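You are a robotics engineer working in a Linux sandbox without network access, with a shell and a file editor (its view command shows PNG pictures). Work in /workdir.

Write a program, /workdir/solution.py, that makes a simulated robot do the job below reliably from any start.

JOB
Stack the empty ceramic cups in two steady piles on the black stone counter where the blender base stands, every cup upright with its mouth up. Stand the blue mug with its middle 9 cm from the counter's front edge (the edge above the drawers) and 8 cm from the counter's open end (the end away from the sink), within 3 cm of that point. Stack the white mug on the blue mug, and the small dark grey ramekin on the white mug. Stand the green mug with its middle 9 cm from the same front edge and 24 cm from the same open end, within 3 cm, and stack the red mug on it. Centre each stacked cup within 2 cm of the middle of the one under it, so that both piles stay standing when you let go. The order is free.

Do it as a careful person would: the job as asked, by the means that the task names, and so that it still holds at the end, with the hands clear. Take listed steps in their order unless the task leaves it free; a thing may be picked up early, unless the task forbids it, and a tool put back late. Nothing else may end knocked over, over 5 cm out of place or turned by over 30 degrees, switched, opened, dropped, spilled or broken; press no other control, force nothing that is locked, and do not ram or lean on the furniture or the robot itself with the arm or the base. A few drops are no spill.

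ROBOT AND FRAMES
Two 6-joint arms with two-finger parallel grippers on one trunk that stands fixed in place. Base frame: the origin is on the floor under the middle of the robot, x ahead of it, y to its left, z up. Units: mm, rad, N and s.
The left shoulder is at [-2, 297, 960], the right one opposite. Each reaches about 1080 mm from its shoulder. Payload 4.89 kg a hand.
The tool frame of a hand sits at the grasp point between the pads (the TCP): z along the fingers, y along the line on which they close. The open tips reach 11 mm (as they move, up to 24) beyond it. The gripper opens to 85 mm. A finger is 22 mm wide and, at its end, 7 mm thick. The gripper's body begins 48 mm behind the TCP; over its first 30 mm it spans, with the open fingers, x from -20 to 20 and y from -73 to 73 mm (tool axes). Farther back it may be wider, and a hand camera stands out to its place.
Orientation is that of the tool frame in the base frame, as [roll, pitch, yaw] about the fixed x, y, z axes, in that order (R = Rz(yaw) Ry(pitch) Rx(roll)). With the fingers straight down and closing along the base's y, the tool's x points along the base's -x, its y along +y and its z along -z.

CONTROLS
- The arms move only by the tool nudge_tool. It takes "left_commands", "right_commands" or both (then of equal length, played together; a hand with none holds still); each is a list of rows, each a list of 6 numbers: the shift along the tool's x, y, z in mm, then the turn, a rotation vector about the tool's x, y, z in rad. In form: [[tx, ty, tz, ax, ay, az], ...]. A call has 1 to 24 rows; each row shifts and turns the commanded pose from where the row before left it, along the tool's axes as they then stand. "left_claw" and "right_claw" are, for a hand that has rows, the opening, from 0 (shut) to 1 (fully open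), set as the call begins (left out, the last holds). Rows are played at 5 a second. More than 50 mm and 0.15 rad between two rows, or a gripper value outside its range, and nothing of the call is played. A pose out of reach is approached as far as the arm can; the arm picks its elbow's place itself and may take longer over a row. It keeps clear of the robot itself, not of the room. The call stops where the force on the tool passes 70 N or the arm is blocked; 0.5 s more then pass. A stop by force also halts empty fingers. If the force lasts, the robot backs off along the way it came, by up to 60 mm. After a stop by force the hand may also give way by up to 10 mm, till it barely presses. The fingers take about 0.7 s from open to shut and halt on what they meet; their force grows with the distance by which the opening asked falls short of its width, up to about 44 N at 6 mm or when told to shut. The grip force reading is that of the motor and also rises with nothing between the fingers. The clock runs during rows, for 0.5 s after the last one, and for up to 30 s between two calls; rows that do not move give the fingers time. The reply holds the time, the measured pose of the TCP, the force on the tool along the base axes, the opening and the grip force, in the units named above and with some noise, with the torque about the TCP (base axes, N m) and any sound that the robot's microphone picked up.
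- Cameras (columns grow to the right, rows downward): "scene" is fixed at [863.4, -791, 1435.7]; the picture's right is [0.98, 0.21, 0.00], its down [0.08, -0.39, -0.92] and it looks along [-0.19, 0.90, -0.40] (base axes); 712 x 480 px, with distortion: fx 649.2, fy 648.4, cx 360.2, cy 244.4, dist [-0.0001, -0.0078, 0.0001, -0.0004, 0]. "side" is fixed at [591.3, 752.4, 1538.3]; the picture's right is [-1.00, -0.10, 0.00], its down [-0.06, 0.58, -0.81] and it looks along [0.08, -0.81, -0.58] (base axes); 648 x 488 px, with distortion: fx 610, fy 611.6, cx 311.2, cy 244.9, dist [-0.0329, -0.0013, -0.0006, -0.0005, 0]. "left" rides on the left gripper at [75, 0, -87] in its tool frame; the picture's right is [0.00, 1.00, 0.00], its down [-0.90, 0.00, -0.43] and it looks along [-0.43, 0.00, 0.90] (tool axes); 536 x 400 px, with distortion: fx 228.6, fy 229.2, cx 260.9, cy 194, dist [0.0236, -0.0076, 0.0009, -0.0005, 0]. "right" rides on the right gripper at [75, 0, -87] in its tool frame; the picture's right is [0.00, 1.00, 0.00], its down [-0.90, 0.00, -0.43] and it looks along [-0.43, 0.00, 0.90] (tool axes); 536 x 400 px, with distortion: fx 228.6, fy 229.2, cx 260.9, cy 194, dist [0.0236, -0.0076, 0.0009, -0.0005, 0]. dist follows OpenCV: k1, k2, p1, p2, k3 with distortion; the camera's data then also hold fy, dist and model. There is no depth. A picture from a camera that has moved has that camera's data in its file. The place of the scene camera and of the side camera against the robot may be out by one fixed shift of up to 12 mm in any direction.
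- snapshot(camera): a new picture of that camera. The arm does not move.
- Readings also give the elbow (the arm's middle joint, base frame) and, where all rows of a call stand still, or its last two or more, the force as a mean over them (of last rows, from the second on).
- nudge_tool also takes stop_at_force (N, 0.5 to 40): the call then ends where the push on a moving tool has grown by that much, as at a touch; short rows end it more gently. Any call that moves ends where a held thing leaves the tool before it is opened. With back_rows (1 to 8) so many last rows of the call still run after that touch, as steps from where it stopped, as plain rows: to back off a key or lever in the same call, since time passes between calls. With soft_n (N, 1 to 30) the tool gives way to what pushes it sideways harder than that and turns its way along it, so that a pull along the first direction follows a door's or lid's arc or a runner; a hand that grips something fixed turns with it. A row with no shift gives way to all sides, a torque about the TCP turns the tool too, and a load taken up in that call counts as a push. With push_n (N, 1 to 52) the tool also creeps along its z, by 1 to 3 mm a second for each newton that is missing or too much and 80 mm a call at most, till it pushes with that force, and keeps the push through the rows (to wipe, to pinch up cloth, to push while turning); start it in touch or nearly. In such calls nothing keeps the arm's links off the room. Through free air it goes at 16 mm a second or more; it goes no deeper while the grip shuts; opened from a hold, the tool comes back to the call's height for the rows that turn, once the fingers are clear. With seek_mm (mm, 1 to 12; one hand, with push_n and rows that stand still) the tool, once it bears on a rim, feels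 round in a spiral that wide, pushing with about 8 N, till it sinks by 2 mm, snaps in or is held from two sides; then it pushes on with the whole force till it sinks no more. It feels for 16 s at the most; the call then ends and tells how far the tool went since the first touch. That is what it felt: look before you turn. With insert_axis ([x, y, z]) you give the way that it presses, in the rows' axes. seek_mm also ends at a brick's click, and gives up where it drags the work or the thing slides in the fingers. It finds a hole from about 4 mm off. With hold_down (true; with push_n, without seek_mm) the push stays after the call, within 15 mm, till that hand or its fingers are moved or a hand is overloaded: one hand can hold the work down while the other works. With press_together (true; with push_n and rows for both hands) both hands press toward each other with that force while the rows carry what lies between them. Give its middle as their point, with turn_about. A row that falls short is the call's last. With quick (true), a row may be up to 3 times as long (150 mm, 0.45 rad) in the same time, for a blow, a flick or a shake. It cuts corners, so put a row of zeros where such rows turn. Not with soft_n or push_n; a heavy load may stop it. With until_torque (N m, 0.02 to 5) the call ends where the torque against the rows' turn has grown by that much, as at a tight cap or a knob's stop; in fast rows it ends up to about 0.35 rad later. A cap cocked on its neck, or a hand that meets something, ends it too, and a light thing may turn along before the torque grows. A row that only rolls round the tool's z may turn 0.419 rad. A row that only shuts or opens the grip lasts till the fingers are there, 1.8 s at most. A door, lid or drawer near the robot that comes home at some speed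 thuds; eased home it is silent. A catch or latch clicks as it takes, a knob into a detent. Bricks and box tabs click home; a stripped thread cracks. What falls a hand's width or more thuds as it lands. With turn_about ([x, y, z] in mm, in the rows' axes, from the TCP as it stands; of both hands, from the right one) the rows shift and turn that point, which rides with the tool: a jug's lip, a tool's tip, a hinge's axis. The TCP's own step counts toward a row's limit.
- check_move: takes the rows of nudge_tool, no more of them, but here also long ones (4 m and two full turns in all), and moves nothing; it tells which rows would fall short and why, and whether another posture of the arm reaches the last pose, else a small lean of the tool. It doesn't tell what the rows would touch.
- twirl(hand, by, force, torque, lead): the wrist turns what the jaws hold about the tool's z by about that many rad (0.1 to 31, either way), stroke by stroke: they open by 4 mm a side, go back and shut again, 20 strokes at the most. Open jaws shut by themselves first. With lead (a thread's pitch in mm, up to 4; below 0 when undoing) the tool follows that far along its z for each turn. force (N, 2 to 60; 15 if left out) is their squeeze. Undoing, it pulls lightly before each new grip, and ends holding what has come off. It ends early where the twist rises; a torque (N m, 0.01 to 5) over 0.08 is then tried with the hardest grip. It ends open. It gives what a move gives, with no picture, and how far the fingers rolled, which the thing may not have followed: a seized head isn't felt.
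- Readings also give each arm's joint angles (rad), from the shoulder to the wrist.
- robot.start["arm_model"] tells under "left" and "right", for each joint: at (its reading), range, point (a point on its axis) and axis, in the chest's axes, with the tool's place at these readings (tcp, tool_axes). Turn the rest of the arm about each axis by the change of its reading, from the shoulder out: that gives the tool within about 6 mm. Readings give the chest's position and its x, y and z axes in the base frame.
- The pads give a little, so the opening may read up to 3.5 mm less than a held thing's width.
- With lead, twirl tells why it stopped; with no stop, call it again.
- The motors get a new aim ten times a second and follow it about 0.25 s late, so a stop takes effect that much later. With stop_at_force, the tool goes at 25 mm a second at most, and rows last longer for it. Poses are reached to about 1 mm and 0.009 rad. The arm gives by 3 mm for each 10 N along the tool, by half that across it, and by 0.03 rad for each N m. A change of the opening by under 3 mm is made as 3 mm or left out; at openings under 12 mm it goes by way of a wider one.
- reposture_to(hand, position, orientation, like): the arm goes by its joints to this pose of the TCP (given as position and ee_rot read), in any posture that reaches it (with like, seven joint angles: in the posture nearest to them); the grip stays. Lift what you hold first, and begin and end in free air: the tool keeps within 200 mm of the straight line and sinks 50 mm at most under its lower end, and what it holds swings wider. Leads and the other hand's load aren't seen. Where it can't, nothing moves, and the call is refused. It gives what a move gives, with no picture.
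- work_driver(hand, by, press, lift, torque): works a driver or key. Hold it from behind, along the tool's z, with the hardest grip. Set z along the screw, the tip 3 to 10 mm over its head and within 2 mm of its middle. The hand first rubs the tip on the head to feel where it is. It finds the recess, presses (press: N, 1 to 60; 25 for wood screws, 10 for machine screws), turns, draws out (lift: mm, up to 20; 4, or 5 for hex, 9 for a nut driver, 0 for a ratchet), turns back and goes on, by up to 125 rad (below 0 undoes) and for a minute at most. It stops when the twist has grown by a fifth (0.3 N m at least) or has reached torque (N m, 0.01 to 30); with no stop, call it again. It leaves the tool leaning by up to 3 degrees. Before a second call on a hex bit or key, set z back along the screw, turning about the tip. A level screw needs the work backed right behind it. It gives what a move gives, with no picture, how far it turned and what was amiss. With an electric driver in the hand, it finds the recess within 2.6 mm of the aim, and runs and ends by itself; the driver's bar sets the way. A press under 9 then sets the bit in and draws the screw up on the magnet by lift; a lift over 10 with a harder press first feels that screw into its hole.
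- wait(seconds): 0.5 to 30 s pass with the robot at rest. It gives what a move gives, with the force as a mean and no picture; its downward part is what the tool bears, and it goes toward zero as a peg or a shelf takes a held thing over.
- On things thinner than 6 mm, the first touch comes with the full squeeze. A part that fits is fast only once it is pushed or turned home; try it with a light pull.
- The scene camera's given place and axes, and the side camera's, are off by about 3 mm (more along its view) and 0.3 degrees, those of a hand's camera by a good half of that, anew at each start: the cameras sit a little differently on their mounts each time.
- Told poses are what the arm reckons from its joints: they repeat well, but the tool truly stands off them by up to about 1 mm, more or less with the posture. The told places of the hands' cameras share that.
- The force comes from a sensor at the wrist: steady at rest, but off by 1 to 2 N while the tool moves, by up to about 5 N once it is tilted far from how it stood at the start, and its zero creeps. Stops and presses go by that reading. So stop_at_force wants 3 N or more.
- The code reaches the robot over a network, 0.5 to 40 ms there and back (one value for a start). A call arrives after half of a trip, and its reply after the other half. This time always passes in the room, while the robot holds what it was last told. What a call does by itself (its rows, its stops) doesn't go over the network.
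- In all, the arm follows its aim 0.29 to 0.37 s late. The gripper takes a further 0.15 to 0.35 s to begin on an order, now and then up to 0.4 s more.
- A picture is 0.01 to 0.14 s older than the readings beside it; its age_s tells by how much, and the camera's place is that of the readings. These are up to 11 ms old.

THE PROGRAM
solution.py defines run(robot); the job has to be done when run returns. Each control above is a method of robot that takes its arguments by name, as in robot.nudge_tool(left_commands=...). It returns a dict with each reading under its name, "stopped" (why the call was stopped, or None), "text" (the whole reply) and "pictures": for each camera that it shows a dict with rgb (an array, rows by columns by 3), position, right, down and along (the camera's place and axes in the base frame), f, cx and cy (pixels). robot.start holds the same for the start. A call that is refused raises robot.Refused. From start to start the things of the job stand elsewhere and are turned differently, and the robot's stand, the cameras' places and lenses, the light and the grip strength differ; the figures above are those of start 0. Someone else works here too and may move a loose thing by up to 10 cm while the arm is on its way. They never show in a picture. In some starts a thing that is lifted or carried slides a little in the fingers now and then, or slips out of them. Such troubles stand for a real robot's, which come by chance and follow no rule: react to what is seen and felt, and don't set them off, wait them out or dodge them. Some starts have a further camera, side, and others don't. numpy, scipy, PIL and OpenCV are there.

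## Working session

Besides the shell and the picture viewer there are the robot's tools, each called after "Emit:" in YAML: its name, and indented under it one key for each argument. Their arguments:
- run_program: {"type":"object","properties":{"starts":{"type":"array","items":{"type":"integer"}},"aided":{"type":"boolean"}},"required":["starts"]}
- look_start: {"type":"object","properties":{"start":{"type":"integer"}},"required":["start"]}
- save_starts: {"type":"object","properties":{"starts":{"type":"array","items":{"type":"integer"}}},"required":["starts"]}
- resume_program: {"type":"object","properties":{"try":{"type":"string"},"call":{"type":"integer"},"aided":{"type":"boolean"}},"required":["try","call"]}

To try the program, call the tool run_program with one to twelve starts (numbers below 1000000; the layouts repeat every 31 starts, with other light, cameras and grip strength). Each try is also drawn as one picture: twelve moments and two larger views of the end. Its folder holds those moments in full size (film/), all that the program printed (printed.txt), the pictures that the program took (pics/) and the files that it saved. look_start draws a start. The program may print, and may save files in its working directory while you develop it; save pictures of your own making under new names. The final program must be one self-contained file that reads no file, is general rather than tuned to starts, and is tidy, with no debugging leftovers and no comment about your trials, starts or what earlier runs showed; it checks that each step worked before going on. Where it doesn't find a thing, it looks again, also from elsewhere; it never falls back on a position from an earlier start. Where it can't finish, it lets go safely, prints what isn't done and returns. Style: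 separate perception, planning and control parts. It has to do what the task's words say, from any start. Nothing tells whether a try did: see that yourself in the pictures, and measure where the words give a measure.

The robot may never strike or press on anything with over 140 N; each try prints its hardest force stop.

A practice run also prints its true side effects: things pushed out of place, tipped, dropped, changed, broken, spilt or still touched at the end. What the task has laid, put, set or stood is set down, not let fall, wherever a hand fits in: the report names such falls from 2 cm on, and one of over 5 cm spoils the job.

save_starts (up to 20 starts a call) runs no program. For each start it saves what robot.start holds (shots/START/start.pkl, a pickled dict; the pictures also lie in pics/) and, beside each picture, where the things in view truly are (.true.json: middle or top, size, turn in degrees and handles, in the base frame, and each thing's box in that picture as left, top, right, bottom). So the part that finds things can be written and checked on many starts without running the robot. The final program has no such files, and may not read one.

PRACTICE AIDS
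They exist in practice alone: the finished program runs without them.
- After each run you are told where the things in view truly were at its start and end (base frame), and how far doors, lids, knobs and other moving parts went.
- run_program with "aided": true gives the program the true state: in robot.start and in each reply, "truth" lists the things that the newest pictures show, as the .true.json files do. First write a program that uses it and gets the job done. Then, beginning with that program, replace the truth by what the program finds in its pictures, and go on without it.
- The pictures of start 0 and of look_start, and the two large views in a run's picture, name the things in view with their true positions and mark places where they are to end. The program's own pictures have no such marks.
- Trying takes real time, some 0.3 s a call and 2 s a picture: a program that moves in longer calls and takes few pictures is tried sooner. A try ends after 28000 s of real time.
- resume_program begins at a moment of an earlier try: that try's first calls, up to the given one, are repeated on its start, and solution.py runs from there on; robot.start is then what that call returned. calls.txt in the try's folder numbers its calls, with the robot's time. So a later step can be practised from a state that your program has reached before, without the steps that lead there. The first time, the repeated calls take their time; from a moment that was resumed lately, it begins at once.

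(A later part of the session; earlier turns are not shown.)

```bash
cd /workdir && ls runs runs/006_start1 | head -80 && cat runs/006_start0/log.txt | cut -c1-200 | head -250
```

```text
runs:
002_start0
003_start0
004_start1
004_start2
004_start3
004_start4
004_start5
004_start6
004_start7
004_start8
005_start4
006_start0
006_start1

runs/006_start1:
calls.txt
film
film.png
log.txt
pics
printed.txt
solution.py
v001.pkl
v002.pkl
v003.pkl
v004.pkl
v005.pkl
v006.pkl
v007.pkl
v008.pkl
v009.pkl
v010.pkl
v011.pkl
v012.pkl
v013.pkl
v014.pkl
v015.pkl
v016.pkl
v017.pkl
v018.pkl
v019.pkl
v020.pkl
v021.pkl
v022.pkl
v023.pkl
v024.pkl
v025.pkl
v026.pkl
v027.pkl
v028.pkl
v029.pkl
v030.pkl
v031.pkl
v032.pkl
v033.pkl
v034.pkl
v035.pkl
v036.pkl
v037.pkl
v038.pkl
v039.pkl
v040.pkl
v041.pkl
v042.pkl
v043.pkl
v044.pkl
v045.pkl
v046.pkl
v047.pkl
v048.pkl
v049.pkl
v050.pkl
v051.pkl
v052.pkl
v053.pkl
v054.pkl
v055.pkl
v056.pkl
v057.pkl
  view 1 left t=2.3 at [ 340.   229.9 1259.6] [-17.1   8.6  -0.1] open 85.2 F [ 0.2 -0.1 -0.1]
  view 2 right t=4.3 at [ 339.9 -229.9 1259.6] [17.1  8.6 -0. ] open 85.2 F [ 0.3 -0.2 -0.1]
rest left 
  view 3 right t=11.5 at [ 189.5  110.2 1210.2] [45.2  0.1 -0. ] open 85.2 F [-0.1  0.4 -0.4]
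      anywhere blender 0.12 (0.46 0.59 0.97) -- [119.  281.2 914.9] lean 0.1 h0
      anywhere white   0.71 (0.96 1.00 0.99) ok [407.2  98.5 915.3] lean 0.0 h48
      anywhere blue    0.28 (0.78 0.53 0.99) ok [345. 263. 914.] lean 0.1 h48
      anywhere green   0.15 (0.95 0.21 0.99) ok [486.5 355.9 913.6] lean 0.1 h48
      anywhere red     0.19 (0.89 0.30 1.00) ok [349.1 424.4 913.4] lean 0.0 h48
search 
rest left 
  view 4 right t=18.6 at [ 427.4  252.8 1154.5] [75.1 15.1  0.1] open 85.2 F [-0.5 -0.2  0.1]
      in_place white   0.15 (0.91 0.28 0.70) ok [406.5 101.2 915.6] lean 0.2 h3
      in_place blue    0.54 (0.79 1.00 0.90) ok [343.9 264.6 914.8] lean 0.0 h3
      anywhere blender 0.16 (0.60 0.47 0.98) ok [121.9 286.4 915.7] lean 0.2 h0
      anywhere green   0.65 (0.90 1.00 0.99) ok [486.1 356.  915.3] lean 0.1 h48
      anywhere red     0.56 (0.81 1.00 0.99) ok [348.9 425.2 915.3] lean 0.0 h48
rest left 
  view 5 right t=24.8 at [ 263.6  221.9 1187.5] [-14.9  30.2  -0.1] open 85.2 F [ 0.5 -0.7 -1.7]
      in_place white   0.60 (0.85 1.00 0.99) ok [405.7  95.8 915.6] lean 0.0 h3
      in_place blue    0.48 (0.73 1.00 0.99) ok [342.9 259.5 915.9] lean 0.1 h3
      in_place green   0.57 (0.89 0.89 0.98) ok [483.5 350.1 914.9] lean 0.1 h1
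      in_place red     0.55 (0.80 1.00 1.00) ok [347.3 419.5 915.2] lean 0.0 h14
      anywhere blender 0.02 (0.27 0.89 1.00) -- [603.3 494.1 913.6] lean 0.0 h0
rest left 
  view 6 right t=30.4 at [ 478.8  161.9 1186.4] [74.7 30.1 -0. ] open 85.2 F [-1.  -0.2 -0.3]
      in_place white   0.30 (0.90 0.68 0.64) ok [406.5 100.8 914.8] lean 0.1 h2
      in_place blue    0.51 (0.76 1.00 0.94) ok [345.1 264.6 915.1] lean 0.1 h2
      in_place green   0.57 (0.82 1.00 0.99) ok [487.1 355.7 915.3] lean 0.1 h1
      in_place red     0.59 (0.84 1.00 0.99) ok [350.  424.9 915.7] lean 0.0 h3
      anywhere blender 0.22 (0.58 0.66 0.99) ok [120.7 287.2 914.8] lean 0.1 h0
rest left 
  view 7 right t=35.1 at [ 372.1  252.3 1154.2] [15.3 14.7 -0.3] open 85.2 F [-0.2  0.1 -0.2]
      in_place white   0.19 (0.84 0.32 0.81) ok [406.6  97.7 915.2] lean 0.0 h1
      in_place blue    0.58 (0.83 1.00 0.97) ok [344.2 261.2 914.7] lean 0.0 h1
      in_place green   0.59 (0.84 1.00 1.00) ok [486.3 352.9 915.1] lean 0.1 h1
      in_place red     0.49 (0.84 0.82 0.99) ok [348.9 421.  915.3] lean 0.0 h3
      anywhere blender 0.02 (0.28 0.64 0.81) -- [225.1 449.3 914.1] lean 0.0 h0
rest left 
  view 8 right t=39.2 at [ 248.   259.5 1188.6] [-30.5  29.9   0.5] open 85.2 F [ 0.2  0.7 -0.4]
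      in_place white   0.63 (0.88 1.00 0.98) ok [404.8  95.2 915.7] lean 0.2 h1
      in_place blue    0.55 (0.80 1.00 0.99) ok [342.  259.2 915.8] lean 0.1 h1
      in_place green   0.57 (0.85 0.94 1.00) ok [484.2 350.5 914.8] lean 0.1 h1
      in_place red     0.58 (0.83 1.00 1.00) ok [346.6 419.2 915.2] lean 0.0 h3
      anywhere blender 0.02 (0.28 0.84 0.91) -- [295.5 146.1 914.9] lean 0.0 h0
rest left 
  view 9 right t=44.5 at [ 400.6  143.2 1187.3] [45.3 29.8 -0.2] open 85.2 F [-0.5  0.4 -0.4]
      in_place white   0.22 (0.94 0.41 0.70) ok [407.   98.6 915.8] lean 0.0 h1
      in_place blue    0.49 (0.74 1.00 0.96) ok [345.4 262.3 915.7] lean 0.1 h1
      in_place green   0.58 (0.83 1.00 0.99) ok [487.3 353.5 915.3] lean 0.1 h1
      in_place red     0.51 (0.83 0.88 0.99) ok [350.  424.  914.7] lean 0.1 h3
      anywhere blender 0.34 (0.66 0.83 0.95) ok [116.1 287.8 912.4] lean 0.1 h0
      anywhere ramekin 0.09 (0.36 0.84 0.99) -- [227.4 378.2 914. ] lean 0.0 h0
take blue Pinch(side='right', heading=np.float64(1.7453292519943295), tilt=np.float64(0.3490658503988659), flank=1)
rest left 
  view 10 right t=49.9 at [ 366.5  291.6 1071.3] [100.   20.2  -0.1] open 50.5 F [-0.6 -0.4  0.5]
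      in_place blue    0.61 (0.86 1.00 0.94) ok [342.6 264.8 914.9] lean 0.1 h1
      in_place green   0.28 (0.81 0.50 0.99) ok [484.4 355.7 915.7] lean 0.0 h1
      in_place red     0.39 (0.92 0.59 0.99) ok [347.4 425.3 915.3] lean 0.1 h3
  view 11 right t=52.9 at [ 363.8  293.1 1041.5] [100.   20.2  -0.2] open 50.5 F [-0.8  0.3  0.1]
      in_place blue    0.56 (0.86 0.91 0.94) ok [342.8 265.  915.1] lean 0.2 h1
      in_place green   0.26 (0.91 0.40 0.99) ok [484.2 355.9 915.5] lean 0.1 h1
      in_place red     0.30 (0.93 0.43 0.99) ok [347.2 425.3 915.1] lean 0.1 h3
  view 12 right t=56.5 at [364.1 293.6 998.1] [99.9 19.7  0.4] open 50.5 F [-0.9  0.2  0.2]
      in_place blue    0.48 (0.86 0.78 0.95) ok [342.8 264.7 914.9] lean 0.3 h1
      in_place green   0.14 (0.93 0.21 0.99) ok [483.8 355.7 915. ] lean 0.0 h1
      in_place red     0.14 (0.91 0.21 0.99) ok [347.1 424.7 914.9] lean 0.0 h3
  view 13 right t=61.8 at [ 365.3  293.3 1021.8] [99.9 19.6  0.2] open 7.5 F [-1.3  0.6 -3.2]
      held     blue    0.38 (0.92 0.57 0.99) ok [344.4 267.6 939. ] lean 0.3 h1 moved [-1.6 -2.5  0. ]
      in_place green   0.23 (0.93 0.34 0.99) ok [484.1 355.3 915.5] lean 0.1 h1
      in_place red     0.36 (0.94 0.52 0.96) ok [347.3 424.2 915.6] lean 0.1 h3
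carry Move(name='blue', onto=None, spot=array([481.5,   8.4, 914. ])) 
  view 14 right t=68.3 at [ 221.5  125.9 1019.1] [76.6 20.   0.5] open 7.5 F [-1.4 -0.2 -2.8]
      held     blue    0.37 (0.91 0.56 0.99) ok [192.4 111.  936.1] lean 0.1 h1 moved [ 0.3 -0.7  0.3]
      in_place red     0.34 (0.82 0.60 1.00) ok [347.4 421.2 916.5] lean 0.1 h3
seat Move(name='blue', onto=None, spot=array([481.5,   8.4, 914. ])) 
  view 15 right t=72.4 at [ 111.3  100.4 1018.8] [66.4 19.6  0.6] open 7.5 F [-0.6 -0.6 -3.2]
      held     blue    0.36 (0.89 0.56 0.99) ok [ 80.1  90.2 935.9] lean 0.4 h1 moved [ 0.  -0.  -0.1]
      in_place red     0.19 (0.80 0.34 0.99) ok [347.  420.8 916.1] lean 0.0 h3
      in_place blender 0.04 (0.39 0.26 0.94) -- [118.  282.8 912.8] lean 0.1 h0
      anywhere blender 0.00 (0.00 0.00 0.00) -- [116.1 287.8 914. ] lean 0.0 h0
   offset [0.2, 0.09, 21.93] lean 0.4
   steered [0.87, -0.49, 5.04]
   stopped: stopped in row 8 (right hand): the force on the tool changed by as much as was asked; the commanded pose now lies on the row's line, as far along as t [111.5  98.7 998.2] F [-1.1  0.1 -1.9
  view 16 right t=77.4 at [111.5  98.7 998.2] [66.5 20.2  0.3] open 7.5 F [-1.1  0.1 -1.9]
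      held     blue    0.37 (0.92 0.55 0.99) ok [ 80.2  90.  915.1] lean 0.3 h1 moved [-0.4 -0.1  0.2]
      in_place red     0.16 (0.95 0.23 0.99) ok [347.7 423.3 915.2] lean 0.0 h3
      in_place blender 0.03 (0.38 0.25 0.70) -- [118.2 283.1 912.7] lean 0.1 h0
      anywhere blender 0.00 (0.00 0.00 0.00) -- [116.1 287.8 914. ] lean 0.0 h0
   offset [0.13, -0.19, 1.14] lean 0.3
rise 
  view 17 right t=83.1 at [ 111.6   99.4 1073.5] [66.5 20.2  0.1] open 50.5 F [-0.7 -0.3  0.1]
      in_place blue    0.64 (0.89 1.00 0.97) ok [ 80.3  90.5 914.8] lean 0.1 h1
      in_place red     0.40 (0.88 0.64 1.00) ok [346.7 421.2 916.7] lean 0.0 h3
      in_place blender 0.09 (0.61 0.25 0.89) ok [117.4 276.7 911.9] lean 0.1 h0
PUT blue [ 80.3  90.5 914.8] lean 0.1
search 
rest left 
  view 18 right t=87.6 at [ 372.3  254.3 1152.8] [15.2 14.7  0.2] open 85.2 F [-0.7  0.3 -0.3]
      in_place white   0.19 (0.86 0.31 0.88) ok [406.8  97.9 915.3] lean 0.0 h1
      in_place green   0.57 (0.82 1.00 1.00) ok [486.3 352.8 915.1] lean 0.1 h1
      in_place red     0.49 (0.83 0.83 0.97) ok [348.9 421.  915.4] lean 0.0 h2
      anywhere ramekin 0.03 (0.28 0.77 0.99) -- [269.1 465.1 914.3] lean 0.0 h0
rest left 
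  view 19 right t=91.1 at [ 400.   332.7 1187.3] [45.1 30.  -0.4] open 85.2 F [-1.2 -0.1 -0.4]
      in_place green   0.62 (0.87 1.00 0.99) ok [486.  354.4 915.8] lean 0.1 h1
      in_place red     0.59 (0.84 1.00 0.98) ok [349.1 423.4 915.8] lean 0.0 h2
      anywhere ramekin 0.33 (0.58 1.00 1.00) ok [ 89.1 449.8 915.2] lean 0.0 h0
take white Pinch(side='right', heading=np.float64(0.6981317007977318), tilt=np.float64(0.3490658503988659), flank=1)
rest left 
  view 20 right t=95.7 at [ 442.    93.7 1072.2] [39.9 20.1 -0. ] open 50.5 F [-0.8  0.2 -0.8]
      in_place white   0.65 (0.90 1.00 0.97) ok [407.4  98.2 915.3] lean 0.1 h1
      in_place green   0.37 (0.71 0.79 0.99) ok [486.8 350.7 916.5] lean 0.1 h1
      in_place blender 0.03 (0.37 0.22 0.99) -- [120.  286.  912.6] lean 0.1 h0
      anywhere blender 0.02 (0.36 0.22 0.99) -- [121.3 283.8 914.1] lean 0.1 h0
  view 21 right t=98.9 at [ 443.1   94.2 1041.9] [39.9 20.1 -0. ] open 50.5 F [-0.9  0.2 -0.6]
      in_place white   0.54 (0.84 0.91 0.98) ok [407.4  98.5 915. ] lean 0.3 h1
      in_place green   0.21 (0.83 0.36 1.00) ok [486.6 350.9 916. ] lean 0.1 h1
  view 22 right t=102.7 at [442.6  93.5 997.8] [40.3 19.6  0.3] open 50.5 F [-0.1  0.4 -0.4]
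      in_place white   0.48 (0.87 0.77 0.98) ok [407.3  98.3 914.8] lean 0.4 h1
      in_place blender 0.03 (0.39 0.21 0.98) -- [114.2 285.3 912.3] lean 0.1 h0
      anywhere blender 0.00 (0.00 0.00 0.00) -- [116.1 287.8 914. ] lean 0.0 h0
  view 23 right t=107.9 at [ 442.7   93.3 1021.8] [40.4 19.6  0.1] open 7.5 F [-1.   0.  -4.2]
      held     white   0.39 (0.95 0.57 0.99) ok [410.6  98.1 938.4] lean 0.5 h1 moved [-0.3 -2.7  0.3]
      in_place blender 0.07 (0.47 0.33 0.99) -- [117.2 285.9 912.5] lean 0.1 h0
      anywhere blender 0.00 (0.00 0.00 0.00) -- [116.1 287.8 914. ] lean 0.0 h0
carry Move(name='white', onto='blue', spot=None) 
  view 24 right t=115.9 at [ 213.    73.5 1108.7] [40.2 20.   0.4] open 7.5 F [-0.2  0.  -3.4]
      held     white   0.38 (0.94 0.56 0.99) ok [ 180.5   79.  1025.5] lean 0.1 h1 moved [ 0.1 -0.  -0.1]
      in_place blue    0.54 (0.89 0.84 0.99) ok [ 81.6  89.2 914.9] lean 0.2 h1
seat Move(name='white', onto='blue', spot=None) 
  view 25 right t=119.9 at [ 113.1   85.2 1112.1] [40.2 20.   0.4] open 7.5 F [-0.2 -0.4 -3.6]
      held     white   0.38 (0.92 0.57 0.99) ok [  80.7   90.7 1028.9] lean 0.1 h1 moved [-0.1 -0.1  0. ]
      in_place blue    0.33 (0.84 0.56 0.98) ok [ 81.2  89.2 914.9] lean 0.2 h1
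      in_place blue    0.33 (0.84 0.56 0.98) ok [ 81.2  89.2 914.9] lean 0.2 h1
   offset [0.92, 1.04, 22.02] lean 0.1
   steered [-0.28, -0.26, 5.02]
   stopped: stopped in row 13 (right hand): the force on the tool changed by as much as was asked; the commanded pose now lies on the row's line, as far along as  [ 113.2   83.5 1086.9] F [-1.4 -0.3 -
  view 26 right t=126.0 at [ 113.2   83.5 1086.9] [40.2 20.   0.5] open 7.5 F [-1.4 -0.3 -2.8]
      held     white   0.37 (0.92 0.56 0.99) ok [  80.7   89.1 1003.7] lean 0.1 h1 moved [-0.1  0.   0.1]
      in_place blue    0.26 (0.93 0.38 0.99) ok [ 81.1  89.2 914.4] lean 0.2 h1
      in_place blue    0.26 (0.93 0.38 0.99) ok [ 81.1  89.2 914.4] lean 0.2 h1
   offset [-0.18, -0.17, -2.74] lean 0.1
rise 
  view 27 right t=131.6 at [ 113.2   83.5 1161.9] [40.3 20.   0.3] open 50.5 F [-0.2  0.1 -0.8]
      stacked  white   0.71 (0.96 1.00 0.99) ok [  81.    88.8 1004. ] lean 0.7 h1
      in_place blender 0.39 (0.83 0.68 0.93) ok [118.9 287.6 911.8] lean 0.1 h0
      in_place blue    0.24 (0.91 0.36 0.98) ok [ 81.3  89.4 913.9] lean 0.2 h1
PUT white [  81.    88.8 1004. ] lean 0.7
search 
take green Pinch(side='right', heading=np.float64(0.6981317007977318), tilt=np.float64(0.4886921905584123), flank=-1)
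rest left 
  view 28 right t=137.5 at [ 450.6  357.6 1070.1] [40.  27.8  0.4] open 50.5 F [-0.9 -0.2 -1.3]
      in_place green   0.68 (0.93 1.00 0.98) ok [486.  354.5 915.3] lean 0.2 h1
      in_place red     0.67 (0.92 1.00 0.99) ok [349.1 423.4 915.2] lean 0.1 h2
  view 29 right t=140.4 at [ 450.   356.8 1042.7] [39.7 28.2  0.2] open 50.5 F [-0.5 -0.5 -0.4]
      in_place green   0.65 (0.95 0.93 0.99) ok [485.8 354.2 915.3] lean 0.3 h1
      in_place red     0.60 (0.97 0.83 0.99) ok [349.3 422.9 915.4] lean 0.3 h2
  view 30 right t=144.2 at [450.5 356.7 997.7] [39.9 28.  -0.3] open 50.5 F [-1.  -0.4 -0.5]
      in_place green   0.44 (0.83 0.76 0.99) ok [485.7 354.1 915.1] lean 0.4 h1
      in_place red     0.30 (0.83 0.52 0.99) ok [349.4 422.7 914.9] lean 0.0 h2
  view 31 right t=149.6 at [ 450.7  357.  1021.3] [39.8 27.9 -0.1] open 8.8 F [-1.2 -0.8 -3.5]
      held     green   0.36 (0.88 0.57 0.99) ok [487.5 354.2 938.3] lean 1.1 h1 moved [ 0.1 -1.4 -0. ]
      in_place red     0.54 (0.92 0.82 0.98) ok [349.4 422.5 915.2] lean 0.2 h2
carry Move(name='green', onto=None, spot=array([ 594.6, -104.8,  914. ])) 
  view 32 right t=157.8 at [ 284.   143.6 1019.6] [79.2 28.8 -0.2] open 8.8 F [-1.  -0.1 -3.4]
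      held     green   0.36 (0.87 0.59 0.99) ok [313.3 165.6 936.6] lean 0.4 h1 moved [ 0.2  0.4 -0. ]
      in_place red     0.28 (0.78 0.53 0.99) ok [348.5 425.1 915.5] lean 0.1 h2
      in_place blender 0.03 (0.41 0.27 0.70) -- [135.8 277.7 912.1] lean 0.1 h0
      anywhere blender 0.00 (0.00 0.00 0.00) -- [116.1 287.8 914. ] lean 0.0 h0
      in_place blue    0.15 (0.71 0.33 0.91) ok [ 81.7  91.3 914.5] lean 0.3 h1
      in_place white   0.20 (0.92 0.29 0.86) ok [  81.7   91.1 1003.6] lean 0.7 h3
seat Move(name='green', onto=None, spot=array([ 594.6, -104.8,  914. ])) 
  view 33 right t=162.1 at [ 217.    60.4 1018.5] [94.5 28.8 -0.6] open 8.8 F [-1.  -0.3 -2.4]
      held     green   0.36 (0.89 0.57 1.00) ok [240.2  89.7 936. ] lean 0.2 h1 moved [ 0.  -0.2 -0.3]
      in_place blue    0.10 (0.64 0.26 1.00) ok [ 79.6  91.4 914.2] lean 0.2 h1
   offset [-0.07, -0.34, 22.02] lean 0.2
   steered [0.03, 0.26, 5.12]
   stopped: stopped in row 8 (right hand): the force on the tool changed by as much as was asked; the commanded pose now lies on the row's line, as far along as t [217.   60.6 998. ] F [-1.2 -0.3 -2.1
  view 34 right t=167.0 at [217.   60.6 998. ] [94.4 28.8 -0.7] open 8.8 F [-1.2 -0.3 -2.1]
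      held     green   0.37 (0.88 0.59 1.00) ok [240.   89.9 915.3] lean 0.2 h1 moved [-0.2  0.2  0.4]
      in_place blue    0.09 (0.65 0.21 0.99) ok [ 95.5  86.9 914.5] lean 0.2 h1
   offset [-0.06, -0.01, 1.3] lean 0.2
rise 
  view 35 right t=172.4 at [ 216.9   61.3 1072.8] [94.4 29.2 -0.5] open 49.5 F [-1.2 -0.3 -0.4]
      in_place green   0.64 (0.89 1.00 0.98) ok [239.9  90.2 915.4] lean 0.3 h1
      in_place blue    0.21 (0.79 0.40 0.98) ok [ 80.1  91.6 914.4] lean 0.3 h1
      in_place white   0.14 (0.85 0.23 0.92) ok [  80.2   91.3 1003.8] lean 0.7 h3
PUT green [239.9  90.2 915.4] lean 0.3
search 
take red Pinch(side='right', heading=np.float64(0.3490658503988659), tilt=np.float64(0.6108652381980153), flank=1)
rest left 
  view 36 right t=178.0 at [ 379.   410.2 1073.4] [20.1 35.1 -0.2] open 49.5 F [-1.1 -0.3 -1.1]
      in_place red     0.64 (0.89 1.00 0.99) ok [348.1 422.6 915. ] lean 0.2 h2
  view 37 right t=181.0 at [ 379.4  408.1 1042. ] [20.1 35.1 -0.2] open 49.5 F [-0.5 -0.1 -0.9]
      in_place red     0.00 (0.00 0.00 0.00) -- [348.1 422.6 915. ] lean 0.2 h2
      anywhere red     0.29 (0.97 0.50 0.70) ok [367.8 333.7 915.3] lean 0.0 h48
>>> Setback: the red cup has been moved.
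recover 
search 
take red Pinch(side='right', heading=np.float64(0.6981317007977318), tilt=np.float64(0.3490658503988659), flank=1)
rest left 
  view 38 right t=184.5 at [ 403.9  328.6 1072.5] [39.7 20.   0.6] open 49.5 F [-1.3 -0.3 -0.9]
      in_place red     0.66 (0.91 1.00 0.99) ok [368.7 334.  915. ] lean 0.2 h1
      in_place ramekin 0.14 (0.56 0.46 1.00) ok [ 91.  447.4 915.5] lean 0.0 h0
  view 39 right t=187.4 at [ 404.4  329.8 1041.3] [40.5 20.2 -0.1] open 49.5 F [-0.2 -0.7  0.1]
      in_place red     0.61 (0.93 0.90 0.99) ok [368.6 333.8 914.9] lean 0.3 h1
      in_place ramekin 0.12 (0.65 0.29 0.99) ok [ 91.5 446.6 916.1] lean 0.1 h0
  view 40 right t=191.0 at [404.2 329.7 997.1] [40.1 19.9 -0.6] open 49.5 F [-0.5 -0.8 -0.6]
      in_place red     0.52 (0.93 0.77 0.99) ok [368.5 333.7 914.8] lean 0.4 h1
  view 41 right t=196.3 at [ 403.4  329.4 1020.8] [40.1 19.9 -0.5] open 7.5 F [-0.7  0.  -3.5]
      held     red     0.39 (0.96 0.55 0.99) ok [372.4 335.2 938.3] lean 1.0 h1 moved [-2.  -4.4  0. ]
carry Move(name='red', onto='green', spot=None) 
  view 42 right t=202.7 at [ 347.2  157.8 1118.2] [36.3 19.8  0.5] open 7.5 F [-1.1 -0.1 -4.2]
      held     red     0.39 (0.96 0.55 0.99) ok [ 315.1  165.2 1035.7] lean 0.1 h1 moved [0.5 0.1 0.3]
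      in_place blender 0.19 (0.67 0.44 1.00) ok [117.2 285.2 913.2] lean 0.1 h0
      in_place green   0.24 (0.75 0.48 0.79) ok [241.6  89.1 915.1] lean 0.3 h1
seat Move(name='red', onto='green', spot=None) 
  view 43 right t=206.9 at [ 271.9   82.4 1111.2] [36.3 19.8  0.5] open 7.5 F [-0.9  0.5 -4.1]
      held     red     0.40 (0.96 0.56 0.99) ok [ 239.7   90.1 1028.6] lean 0.2 h1 moved [-0.2  0.2  0.2]
      in_place blender 0.18 (0.64 0.45 0.93) ok [117.7 288.  912.6] lean 0.1 h0
      in_place blue    0.24 (0.90 0.37 0.97) ok [ 82.5  89.4 915. ] lean 0.2 h1
      in_place white   0.16 (0.97 0.22 0.93) ok [  80.9   90.7 1002.1] lean 0.7 h3
      in_place green   0.33 (0.83 0.57 0.98) ok [241.3  88.4 915.2] lean 0.3 h1
      in_place green   0.33 (0.83 0.57 0.98) ok [241.3  88.4 915.2] lean 0.3 h1
   offset [0.2, 1.91, 21.4] lean 0.2
   steered [0.26, 0.29, 4.81]
   stopped: stopped in row 12 (right hand): the force on the tool changed by as much as was asked; the commanded pose now lies on the row's line, as far along as  [ 272.9   80.6 1086.4] F [-1.3  0.3 -
  view 44 right t=215.3 at [ 272.9   80.6 1086.4] [36.2 19.9  0.6] open 7.5 F [-1.3  0.3 -2.8]
      held     red     0.41 (0.98 0.57 0.99) ok [ 240.2   88.6 1003.7] lean 0.2 h1 moved [0.  0.4 0.2]
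      in_place blender 0.10 (0.51 0.38 0.99) ok [119.7 283.8 913.7] lean 0.0 h0
      in_place blue    0.22 (0.91 0.33 0.98) ok [ 82.1  89.1 914.9] lean 0.3 h1
      in_place green   0.25 (0.91 0.38 0.99) ok [241.   88.4 914.3] lean 0.2 h1
      in_place green   0.25 (0.91 0.38 0.99) ok [241.   88.4 914.3] lean 0.2 h1
   offset [-0.28, 0.37, -2.52] lean 0.2
rise 
  view 45 right t=221.0 at [ 272.8   80.4 1161.1] [36.2 19.5  0.6] open 50.5 F [-0.8 -0.2 -1.2]
      stacked  red     0.67 (0.92 1.00 0.94) ok [ 241.4   88.4 1004.2] lean 0.5 h1
      in_place blender 0.12 (0.55 0.41 1.00) ok [116.8 289.9 911.6] lean 0.2 h0
      in_place blue    0.25 (0.88 0.40 0.97) ok [ 82.3  89.2 914.7] lean 0.2 h1
      in_place white   0.36 (0.98 0.49 0.97) ok [  82.2   89.3 1003.8] lean 0.8 h3
      in_place green   0.24 (0.94 0.35 0.97) ok [241.4  88.3 914.4] lean 0.2 h1
PUT red [ 241.4   88.4 1004.2] lean 0.5
search 
take ramekin Pinch(side='left', heading=np.float64(0.0), tilt=np.float64(0.3490658503988659), flank=-1)
rest right 
  view 46 left t=231.8 at [  57.4  475.5 1026.3] [ 0.2 19.8  0. ] open 50.5 F [0.4 0.2 0.4]
      in_place ramekin 0.46 (0.71 1.00 0.95) ok [ 83.  446.8 917.1] lean 0.1 h0
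  view 47 left t=235.2 at [ 52.4 473.  987.2] [-0.3 20.2  0.1] open 50.5 F [ 0.6 -0.2  1. ]
      in_place ramekin 0.35 (0.64 0.90 0.99) ok [ 84.1 446.8 916.4] lean 0.1 h0
```

View /workdir/runs/006_start1/film.png

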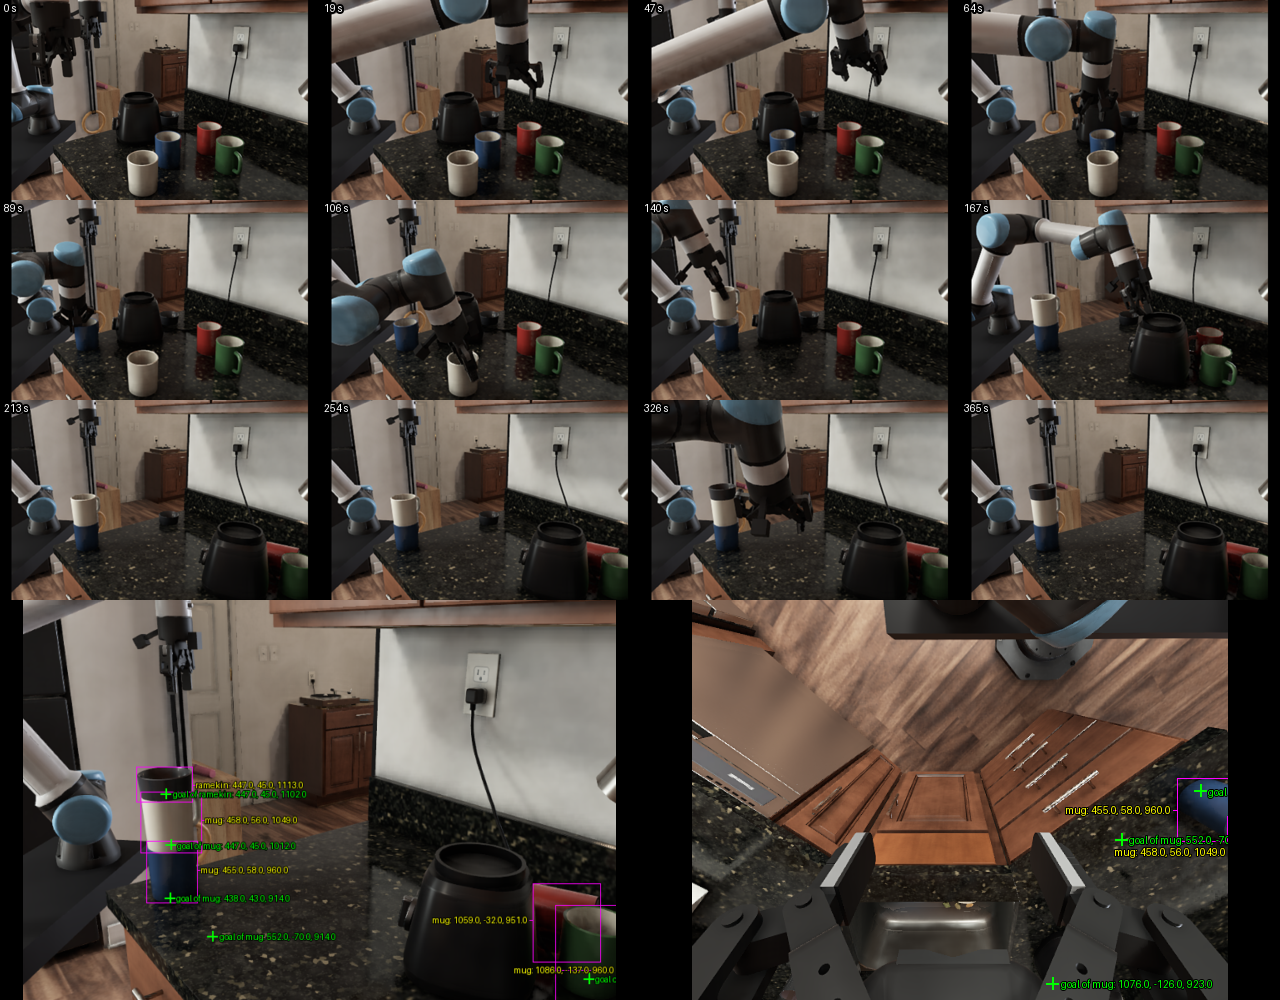

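```bash
cd /workdir && cat runs/006_start1/log.txt | cut -c1-170 | grep -n -E "view|blender|ramekin|take|Setback|PUT|search|stopped" | head -150
```

```text
1:  view 1 left t=2.4 at [ 340.   229.9 1259.9] [-17.2   8.7  -0. ] open 85.2 F [-0.4 -0.4 -0.1]
2:  view 2 right t=5.1 at [ 340.2 -230.2 1259.8] [17.   8.5 -0.1] open 85.2 F [ 0.1  0.2 -0.8]
4:  view 3 right t=12.2 at [ 189.2  110.3 1211. ] [45.2  0.1  0.1] open 85.2 F [-0.7 -0.2 -0.6]
5:      anywhere blender 0.14 (0.49 0.57 0.92) ok [118.5 282.5 913. ] lean 0.1 h0
10:search 
12:  view 4 right t=19.0 at [ 426.8  252.4 1154.1] [75.  14.9  0. ] open 85.2 F [-0.3  0.5  0.3]
15:      anywhere blender 0.17 (0.59 0.50 0.98) ok [119.4 285.  914.6] lean 0.0 h0
19:  view 5 right t=23.4 at [ 399.6  332.4 1188.2] [45.1 30.3 -0.1] open 85.2 F [-0.3  1.  -0.2]
22:      anywhere blender 0.09 (0.37 0.80 0.76) -- [116.4 472.9 913.2] lean 0.0 h0
24:  view 6 right t=26.0 at [ 440.9  337.1 1187.1] [60.1 29.8  0. ] open 85.2 F [ 0.1  0.2 -0.1]
28:      anywhere blender 0.04 (0.31 0.64 0.75) -- [663.6 487.7 913.8] lean 0.0 h0
30:  view 7 right t=29.6 at [ 358.6  338.2 1187.8] [29.9 30.1  0.3] open 85.2 F [0.2 0.7 0.2]
33:      anywhere blender 0.06 (0.35 0.59 0.90) -- [112.5 488.5 913.7] lean 0.0 h0
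35:  view 8 right t=32.9 at [ 440.5  337.8 1187.3] [60.1 29.8 -0.3] open 85.2 F [ 0.6  0.  -0.4]
39:      anywhere blender 0.05 (0.33 0.65 0.76) -- [663.5 488.6 912.9] lean 0.1 h0
41:  view 9 right t=36.2 at [ 358.8  337.7 1187.8] [29.7 30.   0.3] open 85.2 F [0.4 0.5 0.1]
44:      anywhere blender 0.08 (0.37 0.65 0.87) -- [128.7 486.5 913.8] lean 0.0 h0
45:take blue Pinch(side='right', heading=np.float64(0.6981317007977318), tilt=np.float64(0.3490658503988659), flank=1)
47:  view 10 right t=40.1 at [ 374.1  238.4 1071. ] [39.8 19.8 -0. ] open 50.0 F [ 0.5  0.9 -0.4]
52:>>> Setback: the blue cup has been moved.
54:search 
56:  view 11 right t=43.3 at [ 372.4  252.3 1154.2] [15.6 15.3 -0.1] open 85.2 F [ 0.   0.4 -1.1]
62:      anywhere blender 0.00 (0.00 0.00 0.00) -- [ 325.7  169.7 1057. ] lean 0.0 h0
64:  view 12 right t=47.3 at [ 440.9  338.2 1187.7] [59.6 30.2  0.3] open 85.2 F [-0.2  0.9 -0.1]
67:      anywhere blender 0.03 (0.30 0.69 0.78) -- [655.9 491.9 912.4] lean 0.0 h0
69:  view 13 right t=49.9 at [ 399.5  332.  1187.1] [45.  29.8 -0.1] open 85.2 F [ 0.4  0.3 -0.6]
72:      anywhere blender 0.05 (0.31 0.86 0.72) -- [109.  490.3 912.2] lean 0.0 h0
74:  view 14 right t=52.6 at [ 440.6  337.8 1187.2] [59.9 30.1  0. ] open 85.2 F [-0.2  1.2  0.1]
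77:      anywhere blender 0.04 (0.30 0.71 0.80) -- [655.  493.7 912.2] lean 0.1 h0
79:  view 15 right t=55.9 at [ 358.8  337.9 1187.3] [30.  30.1 -0.3] open 85.2 F [ 0.3  0.7 -0.9]
82:      anywhere blender 0.06 (0.36 0.55 0.88) -- [110.4 485.7 914.8] lean 0.0 h0
84:  view 16 right t=58.3 at [ 359.1  337.8 1187.4] [30.4 29.6  0. ] open 85.2 F [ 0.2  1.2 -0.5]
87:      anywhere blender 0.04 (0.32 0.57 0.87) -- [110.3 486.8 914.3] lean 0.0 h0
88:take blue Pinch(side='right', heading=np.float64(2.0943951023931953), tilt=np.float64(0.3490658503988659), flank=-1)
90:  view 17 right t=63.9 at [ 272.6  156.4 1071.8] [119.8  20.1  -0.1] open 50.0 F [0.7 0.1 0. ]
92:  view 18 right t=66.8 at [ 267.5  154.1 1040.6] [119.8  20.1  -0.1] open 50.0 F [-0.3 -0.4  0.8]
94:  view 19 right t=70.3 at [267.8 154.  997.5] [120.3  20.1  -0.1] open 50.0 F [0.4 0.2 0.5]
96:  view 20 right t=75.5 at [ 268.7  154.  1021.8] [120.2  19.9   0.2] open 7.6 F [-0.4  0.  -2. ]
99:  view 21 right t=79.2 at [ 185.8  107.1 1021.9] [119.1  19.   -0.3] open 8.8 F [  1.2 -10.9   0.7]
102:  view 22 right t=83.4 at [  70.5   54.3 1019. ] [120.5  22.3  -0.4] open 8.0 F [ 0.3  0.5 -2.3]
106:   stopped: stopped in row 9 (right hand): the force on the tool changed by as much as was asked; the commanded pose now lies on the row's line, as far along as t [ 74.4 
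107:  view 23 right t=88.6 at [ 74.4  53.9 997.3] [120.7  23.3  -0.8] open 8.0 F [ 0.4  0.1 -1.9]
111:  view 24 right t=94.1 at [  74.8   53.6 1072.8] [120.7  23.3  -0.7] open 50.0 F [-0.6  0.3  0.2]
113:PUT blue [ 78.7  89.7 914.9] lean 0.2
114:search 
115:take white Pinch(side='right', heading=np.float64(0.5235987755982988), tilt=np.float64(0.3490658503988659), flank=1)
117:  view 25 right t=99.4 at [ 433.4   98.7 1071.3] [29.8 19.9  0.1] open 50.0 F [-0.2  0.8 -0.9]
120:  view 26 right t=102.5 at [ 433.6  100.7 1041.7] [29.8 20.   0.1] open 50.0 F [ 0.2  0.4 -0.1]
123:  view 27 right t=106.3 at [433.4 100.3 996.8] [29.8 20.   0.1] open 50.0 F [0.2 0.5 0.2]
125:  view 28 right t=111.5 at [ 433.9  100.2 1020.6] [30.1 19.9 -0.1] open 7.2 F [ 0.4  0.6 -3.9]
128:  view 29 right t=120.0 at [ 188.6  149.5 1115. ] [30.5 19.8 -0.4] open 8.0 F [-0.6 -6.5 -3.2]
133:  view 30 right t=124.5 at [ 110.4   75.5 1119.2] [28.5 24.7  4.6] open 7.2 F [ 0.8  0.5 -3.1]
139:  view 31 right t=128.7 at [ 114.8   75.1 1119.6] [30.2 24.2  0.6] open 7.2 F [ 0.   1.1 -3.4]
145:   stopped: stopped in row 10 (right hand): the force on the tool changed by as much as was asked; the commanded pose now lies on the row's line, as far along as  [ 115.3
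146:  view 32 right t=134.3 at [ 115.3   75.5 1097.6] [30.2 23.7  0.7] open 7.2 F [ 0.4  0.3 -2.8]
151:  view 33 right t=137.2 at [ 115.6   76.3 1113. ] [30.2 23.7  0.6] open 7.2 F [ 0.6  1.  -3.1]
157:  view 34 right t=139.8 at [ 115.5   74.7 1121.1] [30.2 22.5  0.6] open 7.2 F [ 0.4  1.2 -4.4]
163:   stopped: stopped in row 11 (right hand): the force on the tool changed by as much as was asked; the commanded pose now lies on the row's line, as far along as  [ 114.8
164:  view 35 right t=145.4 at [ 114.8   75.3 1095.9] [30.3 21.9  0.4] open 7.2 F [-0.3  0.6 -2.9]
170:  view 36 right t=150.9 at [ 114.8   75.  1171.6] [30.3 22.   0.3] open 50.4 F [ 0.3  1.1 -0.8]
173:PUT white [  83.3   91.5 1004.2] lean 0.6
174:search 
175:take green Pinch(side='left', heading=np.float64(5.759586531581287), tilt=np.float64(0.4886921905584123), flank=1)
177:   stopped: stopped in row 17 (left hand): the force on the tool passed its limit at 70 N (the readings are from after the stop); the commanded pose is now the me [  62.1
178:>>> Setback: the left arm was stopped: stopped in row 17 (left hand): the force on the tool passed its limit at 70 N (the readings are from after the stop); the commanded
180:search 
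181:take green Pinch(side='left', heading=np.float64(5.759586531581287), tilt=np.float64(0.4886921905584123), flank=1)
183:   stopped: stopped in row 2 (left hand): the held thing left the tool; the commanded pose is now the measured one [  63.4  269.2 1092.5] F [-0.7 -0.4  3.6] open 51.6
184:>>> Setback: the left arm was stopped: stopped in row 2 (left hand): the held thing left the tool; the commanded pose is now the measured one.
186:search 
187:take green Pinch(side='left', heading=np.float64(5.759586531581287), tilt=np.float64(0.4886921905584123), flank=1)
189:   stopped: stopped in row 14 (left hand): the force on the tool passed its limit at 70 N (the readings are from after the stop); the commanded pose is now the me [ 360.1
190:>>> Setback: the left arm was stopped: stopped in row 14 (left hand): the force on the tool passed its limit at 70 N (the readings are from after the stop); the commanded
192:search 
193:take green Pinch(side='left', heading=np.float64(5.759586531581287), tilt=np.float64(0.4886921905584123), flank=1)
195:  view 37 left t=170.2 at [ 475.2  330.6 1081.3] [-29.6  27.9   0.8] open 53.2 F [-13.6   9.1  13. ]
200:>>> Setback: the green cup is not where it was.
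202:search 
204:   stopped: stopped in row 6 (left hand): the held thing left the tool; the commanded pose is now the measured one [ 441.1  289.5 1071.7] F [-0.4 -0.9  1.1] open 47.6
205:>>> Setback: the left arm was stopped: stopped in row 6 (left hand): the held thing left the tool; the commanded pose is now the measured one.
207:search 
209:  view 38 right t=188.2 at [ 392.3  227.8 1187.2] [14.8 30.   0.2] open 85.2 F [ 0.4  0.4 -1.3]
212:      anywhere blender 0.25 (0.62 0.93 0.67) ok [537.9 321.6 912.8] lean 0.0 h0
215:      anywhere ramekin 0.11 (0.36 1.00 1.00) -- [493.6 556.8 915. ] lean 0.1 h0
217:  view 39 right t=194.2 at [ 550.4  228.5 1187.8] [75.3 29.7 -0.6] open 85.2 F [-0.1 -0.5  0.3]
218:      in_place blender 0.46 (0.71 1.00 0.98) ok [530.4 322.  913.3] lean 0.1 h0
221:      anywhere ramekin 0.29 (0.72 0.61 1.00) ok [ 69.6 468.9 914.1] lean 0.0 h0
224:  view 40 left t=207.4 at [  42.    81.5 1202.1] [-29.9  14.8  -0.2] open 85.2 F [-0.2 -0.6  0.6]
227:      anywhere ramekin 0.46 (0.71 1.00 1.00) ok [ 71.6 461.5 913.6] lean 0.1 h0
229:  view 41 right t=217.6 at [ 116.3  -30.1 1178.1] [60.1 29.9 -0.1] open 85.2 F [0.5 0.5 0.3]
233:search 
235:  view 42 right t=222.8 at [ 358.5  297.3 1132.5] [44.9 29.8  0.1] open 85.2 F [0.1 0.4 0. ]
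236:      in_place blender 0.17 (0.63 0.50 0.74) ok [534.  320.6 914.5] lean 0.1 h0
237:      in_place ramekin 0.49 (0.74 1.00 1.00) ok [ 70.2 468.4 913.9] lean 0.1 h0
240:  view 43 right t=226.1 at [ 245.5  291.1 1187. ] [-0.  30.   0.2] open 85.2 F [ 0.8  1.  -1.1]
241:      in_place blender 0.24 (0.61 0.68 0.79) ok [546.9 320.8 910.8] lean 0.1 h0
242:      in_place ramekin 0.20 (0.57 0.61 0.99) ok [ 73.  465.6 914. ] lean 0.1 h0
245:  view 44 right t=230.4 at [ 347.5   29.1 1133. ] [14.5 30.3  0.1] open 85.2 F [ 0.7  0.7 -0.8]
246:      in_place blender 0.23 (0.50 1.00 0.77) ok [557.3 341.3 911.6] lean 0.1 h0
249:  view 45 left t=238.8 at [ -21.1  247.8 1133. ] [-15.2  30.    0. ] open 85.2 F [-1.1 -1.3  0.8]
253:      in_place ramekin 0.42 (0.67 1.00 1.00) ok [ 73.  462.8 914. ] lean 0.1 h0
256:  view 46 right t=248.6 at [ 474.    46.  1132.7] [90.  30.1  0.2] open 85.2 F [0.7 0.1 0.2]
257:      in_place blender 0.16 (0.51 0.64 1.00) ok [564.8 357.5 911.8] lean 0.2 h0
260:  view 47 left t=259.1 at [  -4.5  374.6 1132. ] [-89.7  29.8  -0.2] open 85.2 F [2.6 0.6 1.3]
263:      in_place ramekin 0.40 (0.73 0.83 0.95) ok [ 71.6 459.8 913.3] lean 0.1 h0
265:take ramekin Pinch(side='left', heading=np.float64(0.0), tilt=np.float64(0.3490658503988659), flank=1)
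267:  view 48 left t=264.2 at [  98.   428.3 1026.1] [-0.3 19.9  0. ] open 50.4 F [-1.6 -0.9  0.3]
268:      in_place ramekin 0.45 (0.70 1.00 0.99) ok [ 71.3 461.6 915.3] lean 0.1 h0
269:  view 49 left t=267.7 at [ 97.5 430.  984.4] [ 0.2 19.9 -0. ] open 50.4 F [-1.5 -1.   0.2]
270:      in_place ramekin 0.38 (0.68 0.89 0.99) ok [ 71.2 461.5 915.4] lean 0.2 h0
271:  view 50 left t=270.6 at [ 96.9 431.  952.7] [-0.3 19.9  0. ] open 50.4 F [-1.5 -1.2  0.4]
272:      in_place ramekin 0.35 (0.71 0.77 1.00) ok [ 70.9 461.7 915.2] lean 0.2 h0
273:  view 51 left t=275.6 at [ 97.1 431.3 976.8] [-0.2 20.1 -0.2] open 7.2 F [-1.1 -0.9 -0.8]
274:      held     ramekin 0.25 (0.70 0.56 0.99) ok [ 75.6 459.3 938.1] lean 4.4 h0 moved [-1.5 -4.4 -0. ]
275:carry Move(name='ramekin', onto='white', spot=None) 
276:  view 52 left t=284.4 at [ 106.4  175.1 1136.7] [-1.2 19.4  3. ] open 6.8 F [-1.2 -0.8 -0.9]
277:      held     ramekin 0.28 (0.75 0.56 0.97) ok [  83.1  204.4 1099.5] lean 1.5 h0 moved [-0.1  0.2  0.4]
279:seat Move(name='ramekin', onto='white', spot=None) 
280:  view 53 left t=288.6 at [ 106.    62.1 1153.3] [-1.8 19.8  5. ] open 6.8 F [-1.4 -1.  -0.8]
281:      held     ramekin 0.21 (0.62 0.56 0.99) ok [  82.1   93.4 1116.8] lean 0.8 h0 moved [-0.4  0.6  0.8]
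287:  view 54 left t=291.1 at [ 105.    56.7 1153.9] [-1.6 19.9  4.4] open 6.8 F [-1.4 -1.1 -0.7]
288:      held     ramekin 0.23 (0.65 0.57 1.00) ok [  81.    87.1 1117. ] lean 0.3 h0 moved [ 0.8 -0.1 -0.3]
294:   stopped: stopped in row 8 (left hand): the force on the tool changed by as much as was asked; the commanded pose now lies on the row's line, as far along as th [ 104.8
295:  view 55 left t=296.1 at [ 104.8   56.3 1133.9] [-1.5 19.7  4.2] open 6.8 F [-1.1 -1.3  0.1]
296:      held     ramekin 0.28 (0.75 0.56 0.99) ok [  81.2   86.6 1097. ] lean 0.5 h0 moved [-0.4 -0.4  0. ]
302:  view 56 left t=302.0 at [ 104.7   56.2 1208.3] [-1.5 19.3  4. ] open 49.6 F [-1.7 -1.2  0.4]
303:      stacked  ramekin 0.63 (0.88 1.00 0.99) ok [  81.6   87.2 1096.6] lean 0.9 h0
306:PUT ramekin [  81.6   87.2 1096.6] lean 0.9
307:search 
309:  view 57 right t=314.8 at [ 356.6  297.2 1133. ] [45.1 30.   0. ] open 85.2 F [0.1 0.1 0. ]
310:      in_place blender 0.17 (0.63 0.51 0.74) ok [537.5 325.2 912.1] lean 0.2 h0
313:  view 58 right t=317.4 at [ 409.6  312.3 1132.6] [74.9 30.  -0.1] open 85.2 F [0.5 0.8 0.3]
314:      in_place blender 0.00 (0.00 0.00 0.00) -- [557.3 341.3 911.6] lean 0.1 h0
315:      anywhere blender 0.19 (0.71 0.41 0.95) ok [531.7 320.5 914.4] lean 0.1 h0
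318:  view 59 right t=322.3 at [ 348.2   29.4 1134.4] [15.1 30.   0.2] open 85.2 F [ 0.5  0.5 -0.9]
319:      in_place blender 0.27 (0.52 1.00 0.92) ok [546.2 336.6 910.3] lean 0.1 h0
322:  view 60 right t=326.4 at [ 473.3   45.6 1133.2] [89.8 29.8  0. ] open 85.2 F [ 0.8 -0.1  0.5]
323:      in_place blender 0.36 (0.68 0.83 0.88) ok [530.1 325.5 912.7] lean 0.2 h0
326:  view 61 left t=335.7 at [ -21.1  247.4 1133.1] [-14.8  29.5  -0.3] open 85.2 F [-1.4 -1.2  1.2]
331:  view 62 right t=347.2 at [ 358.6  337.6 1187.4] [30.1 29.9 -0. ] open 85.2 F [ 0.2  0.  -1.4]
332:      in_place blender 0.17 (0.58 0.62 0.71) ok [535.2 319.7 914.5] lean 0.1 h0
336:  view 63 left t=359.8 at [  40.2   77.5 1226.2] [-30.1  15.1  -0. ] open 85.2 F [-0.8 -0.6  0.4]
339:      in_place ramekin 0.61 (0.86 1.00 0.93) ok [  81.4   86.6 1096.8] lean 0.8 h0
341:search 
```

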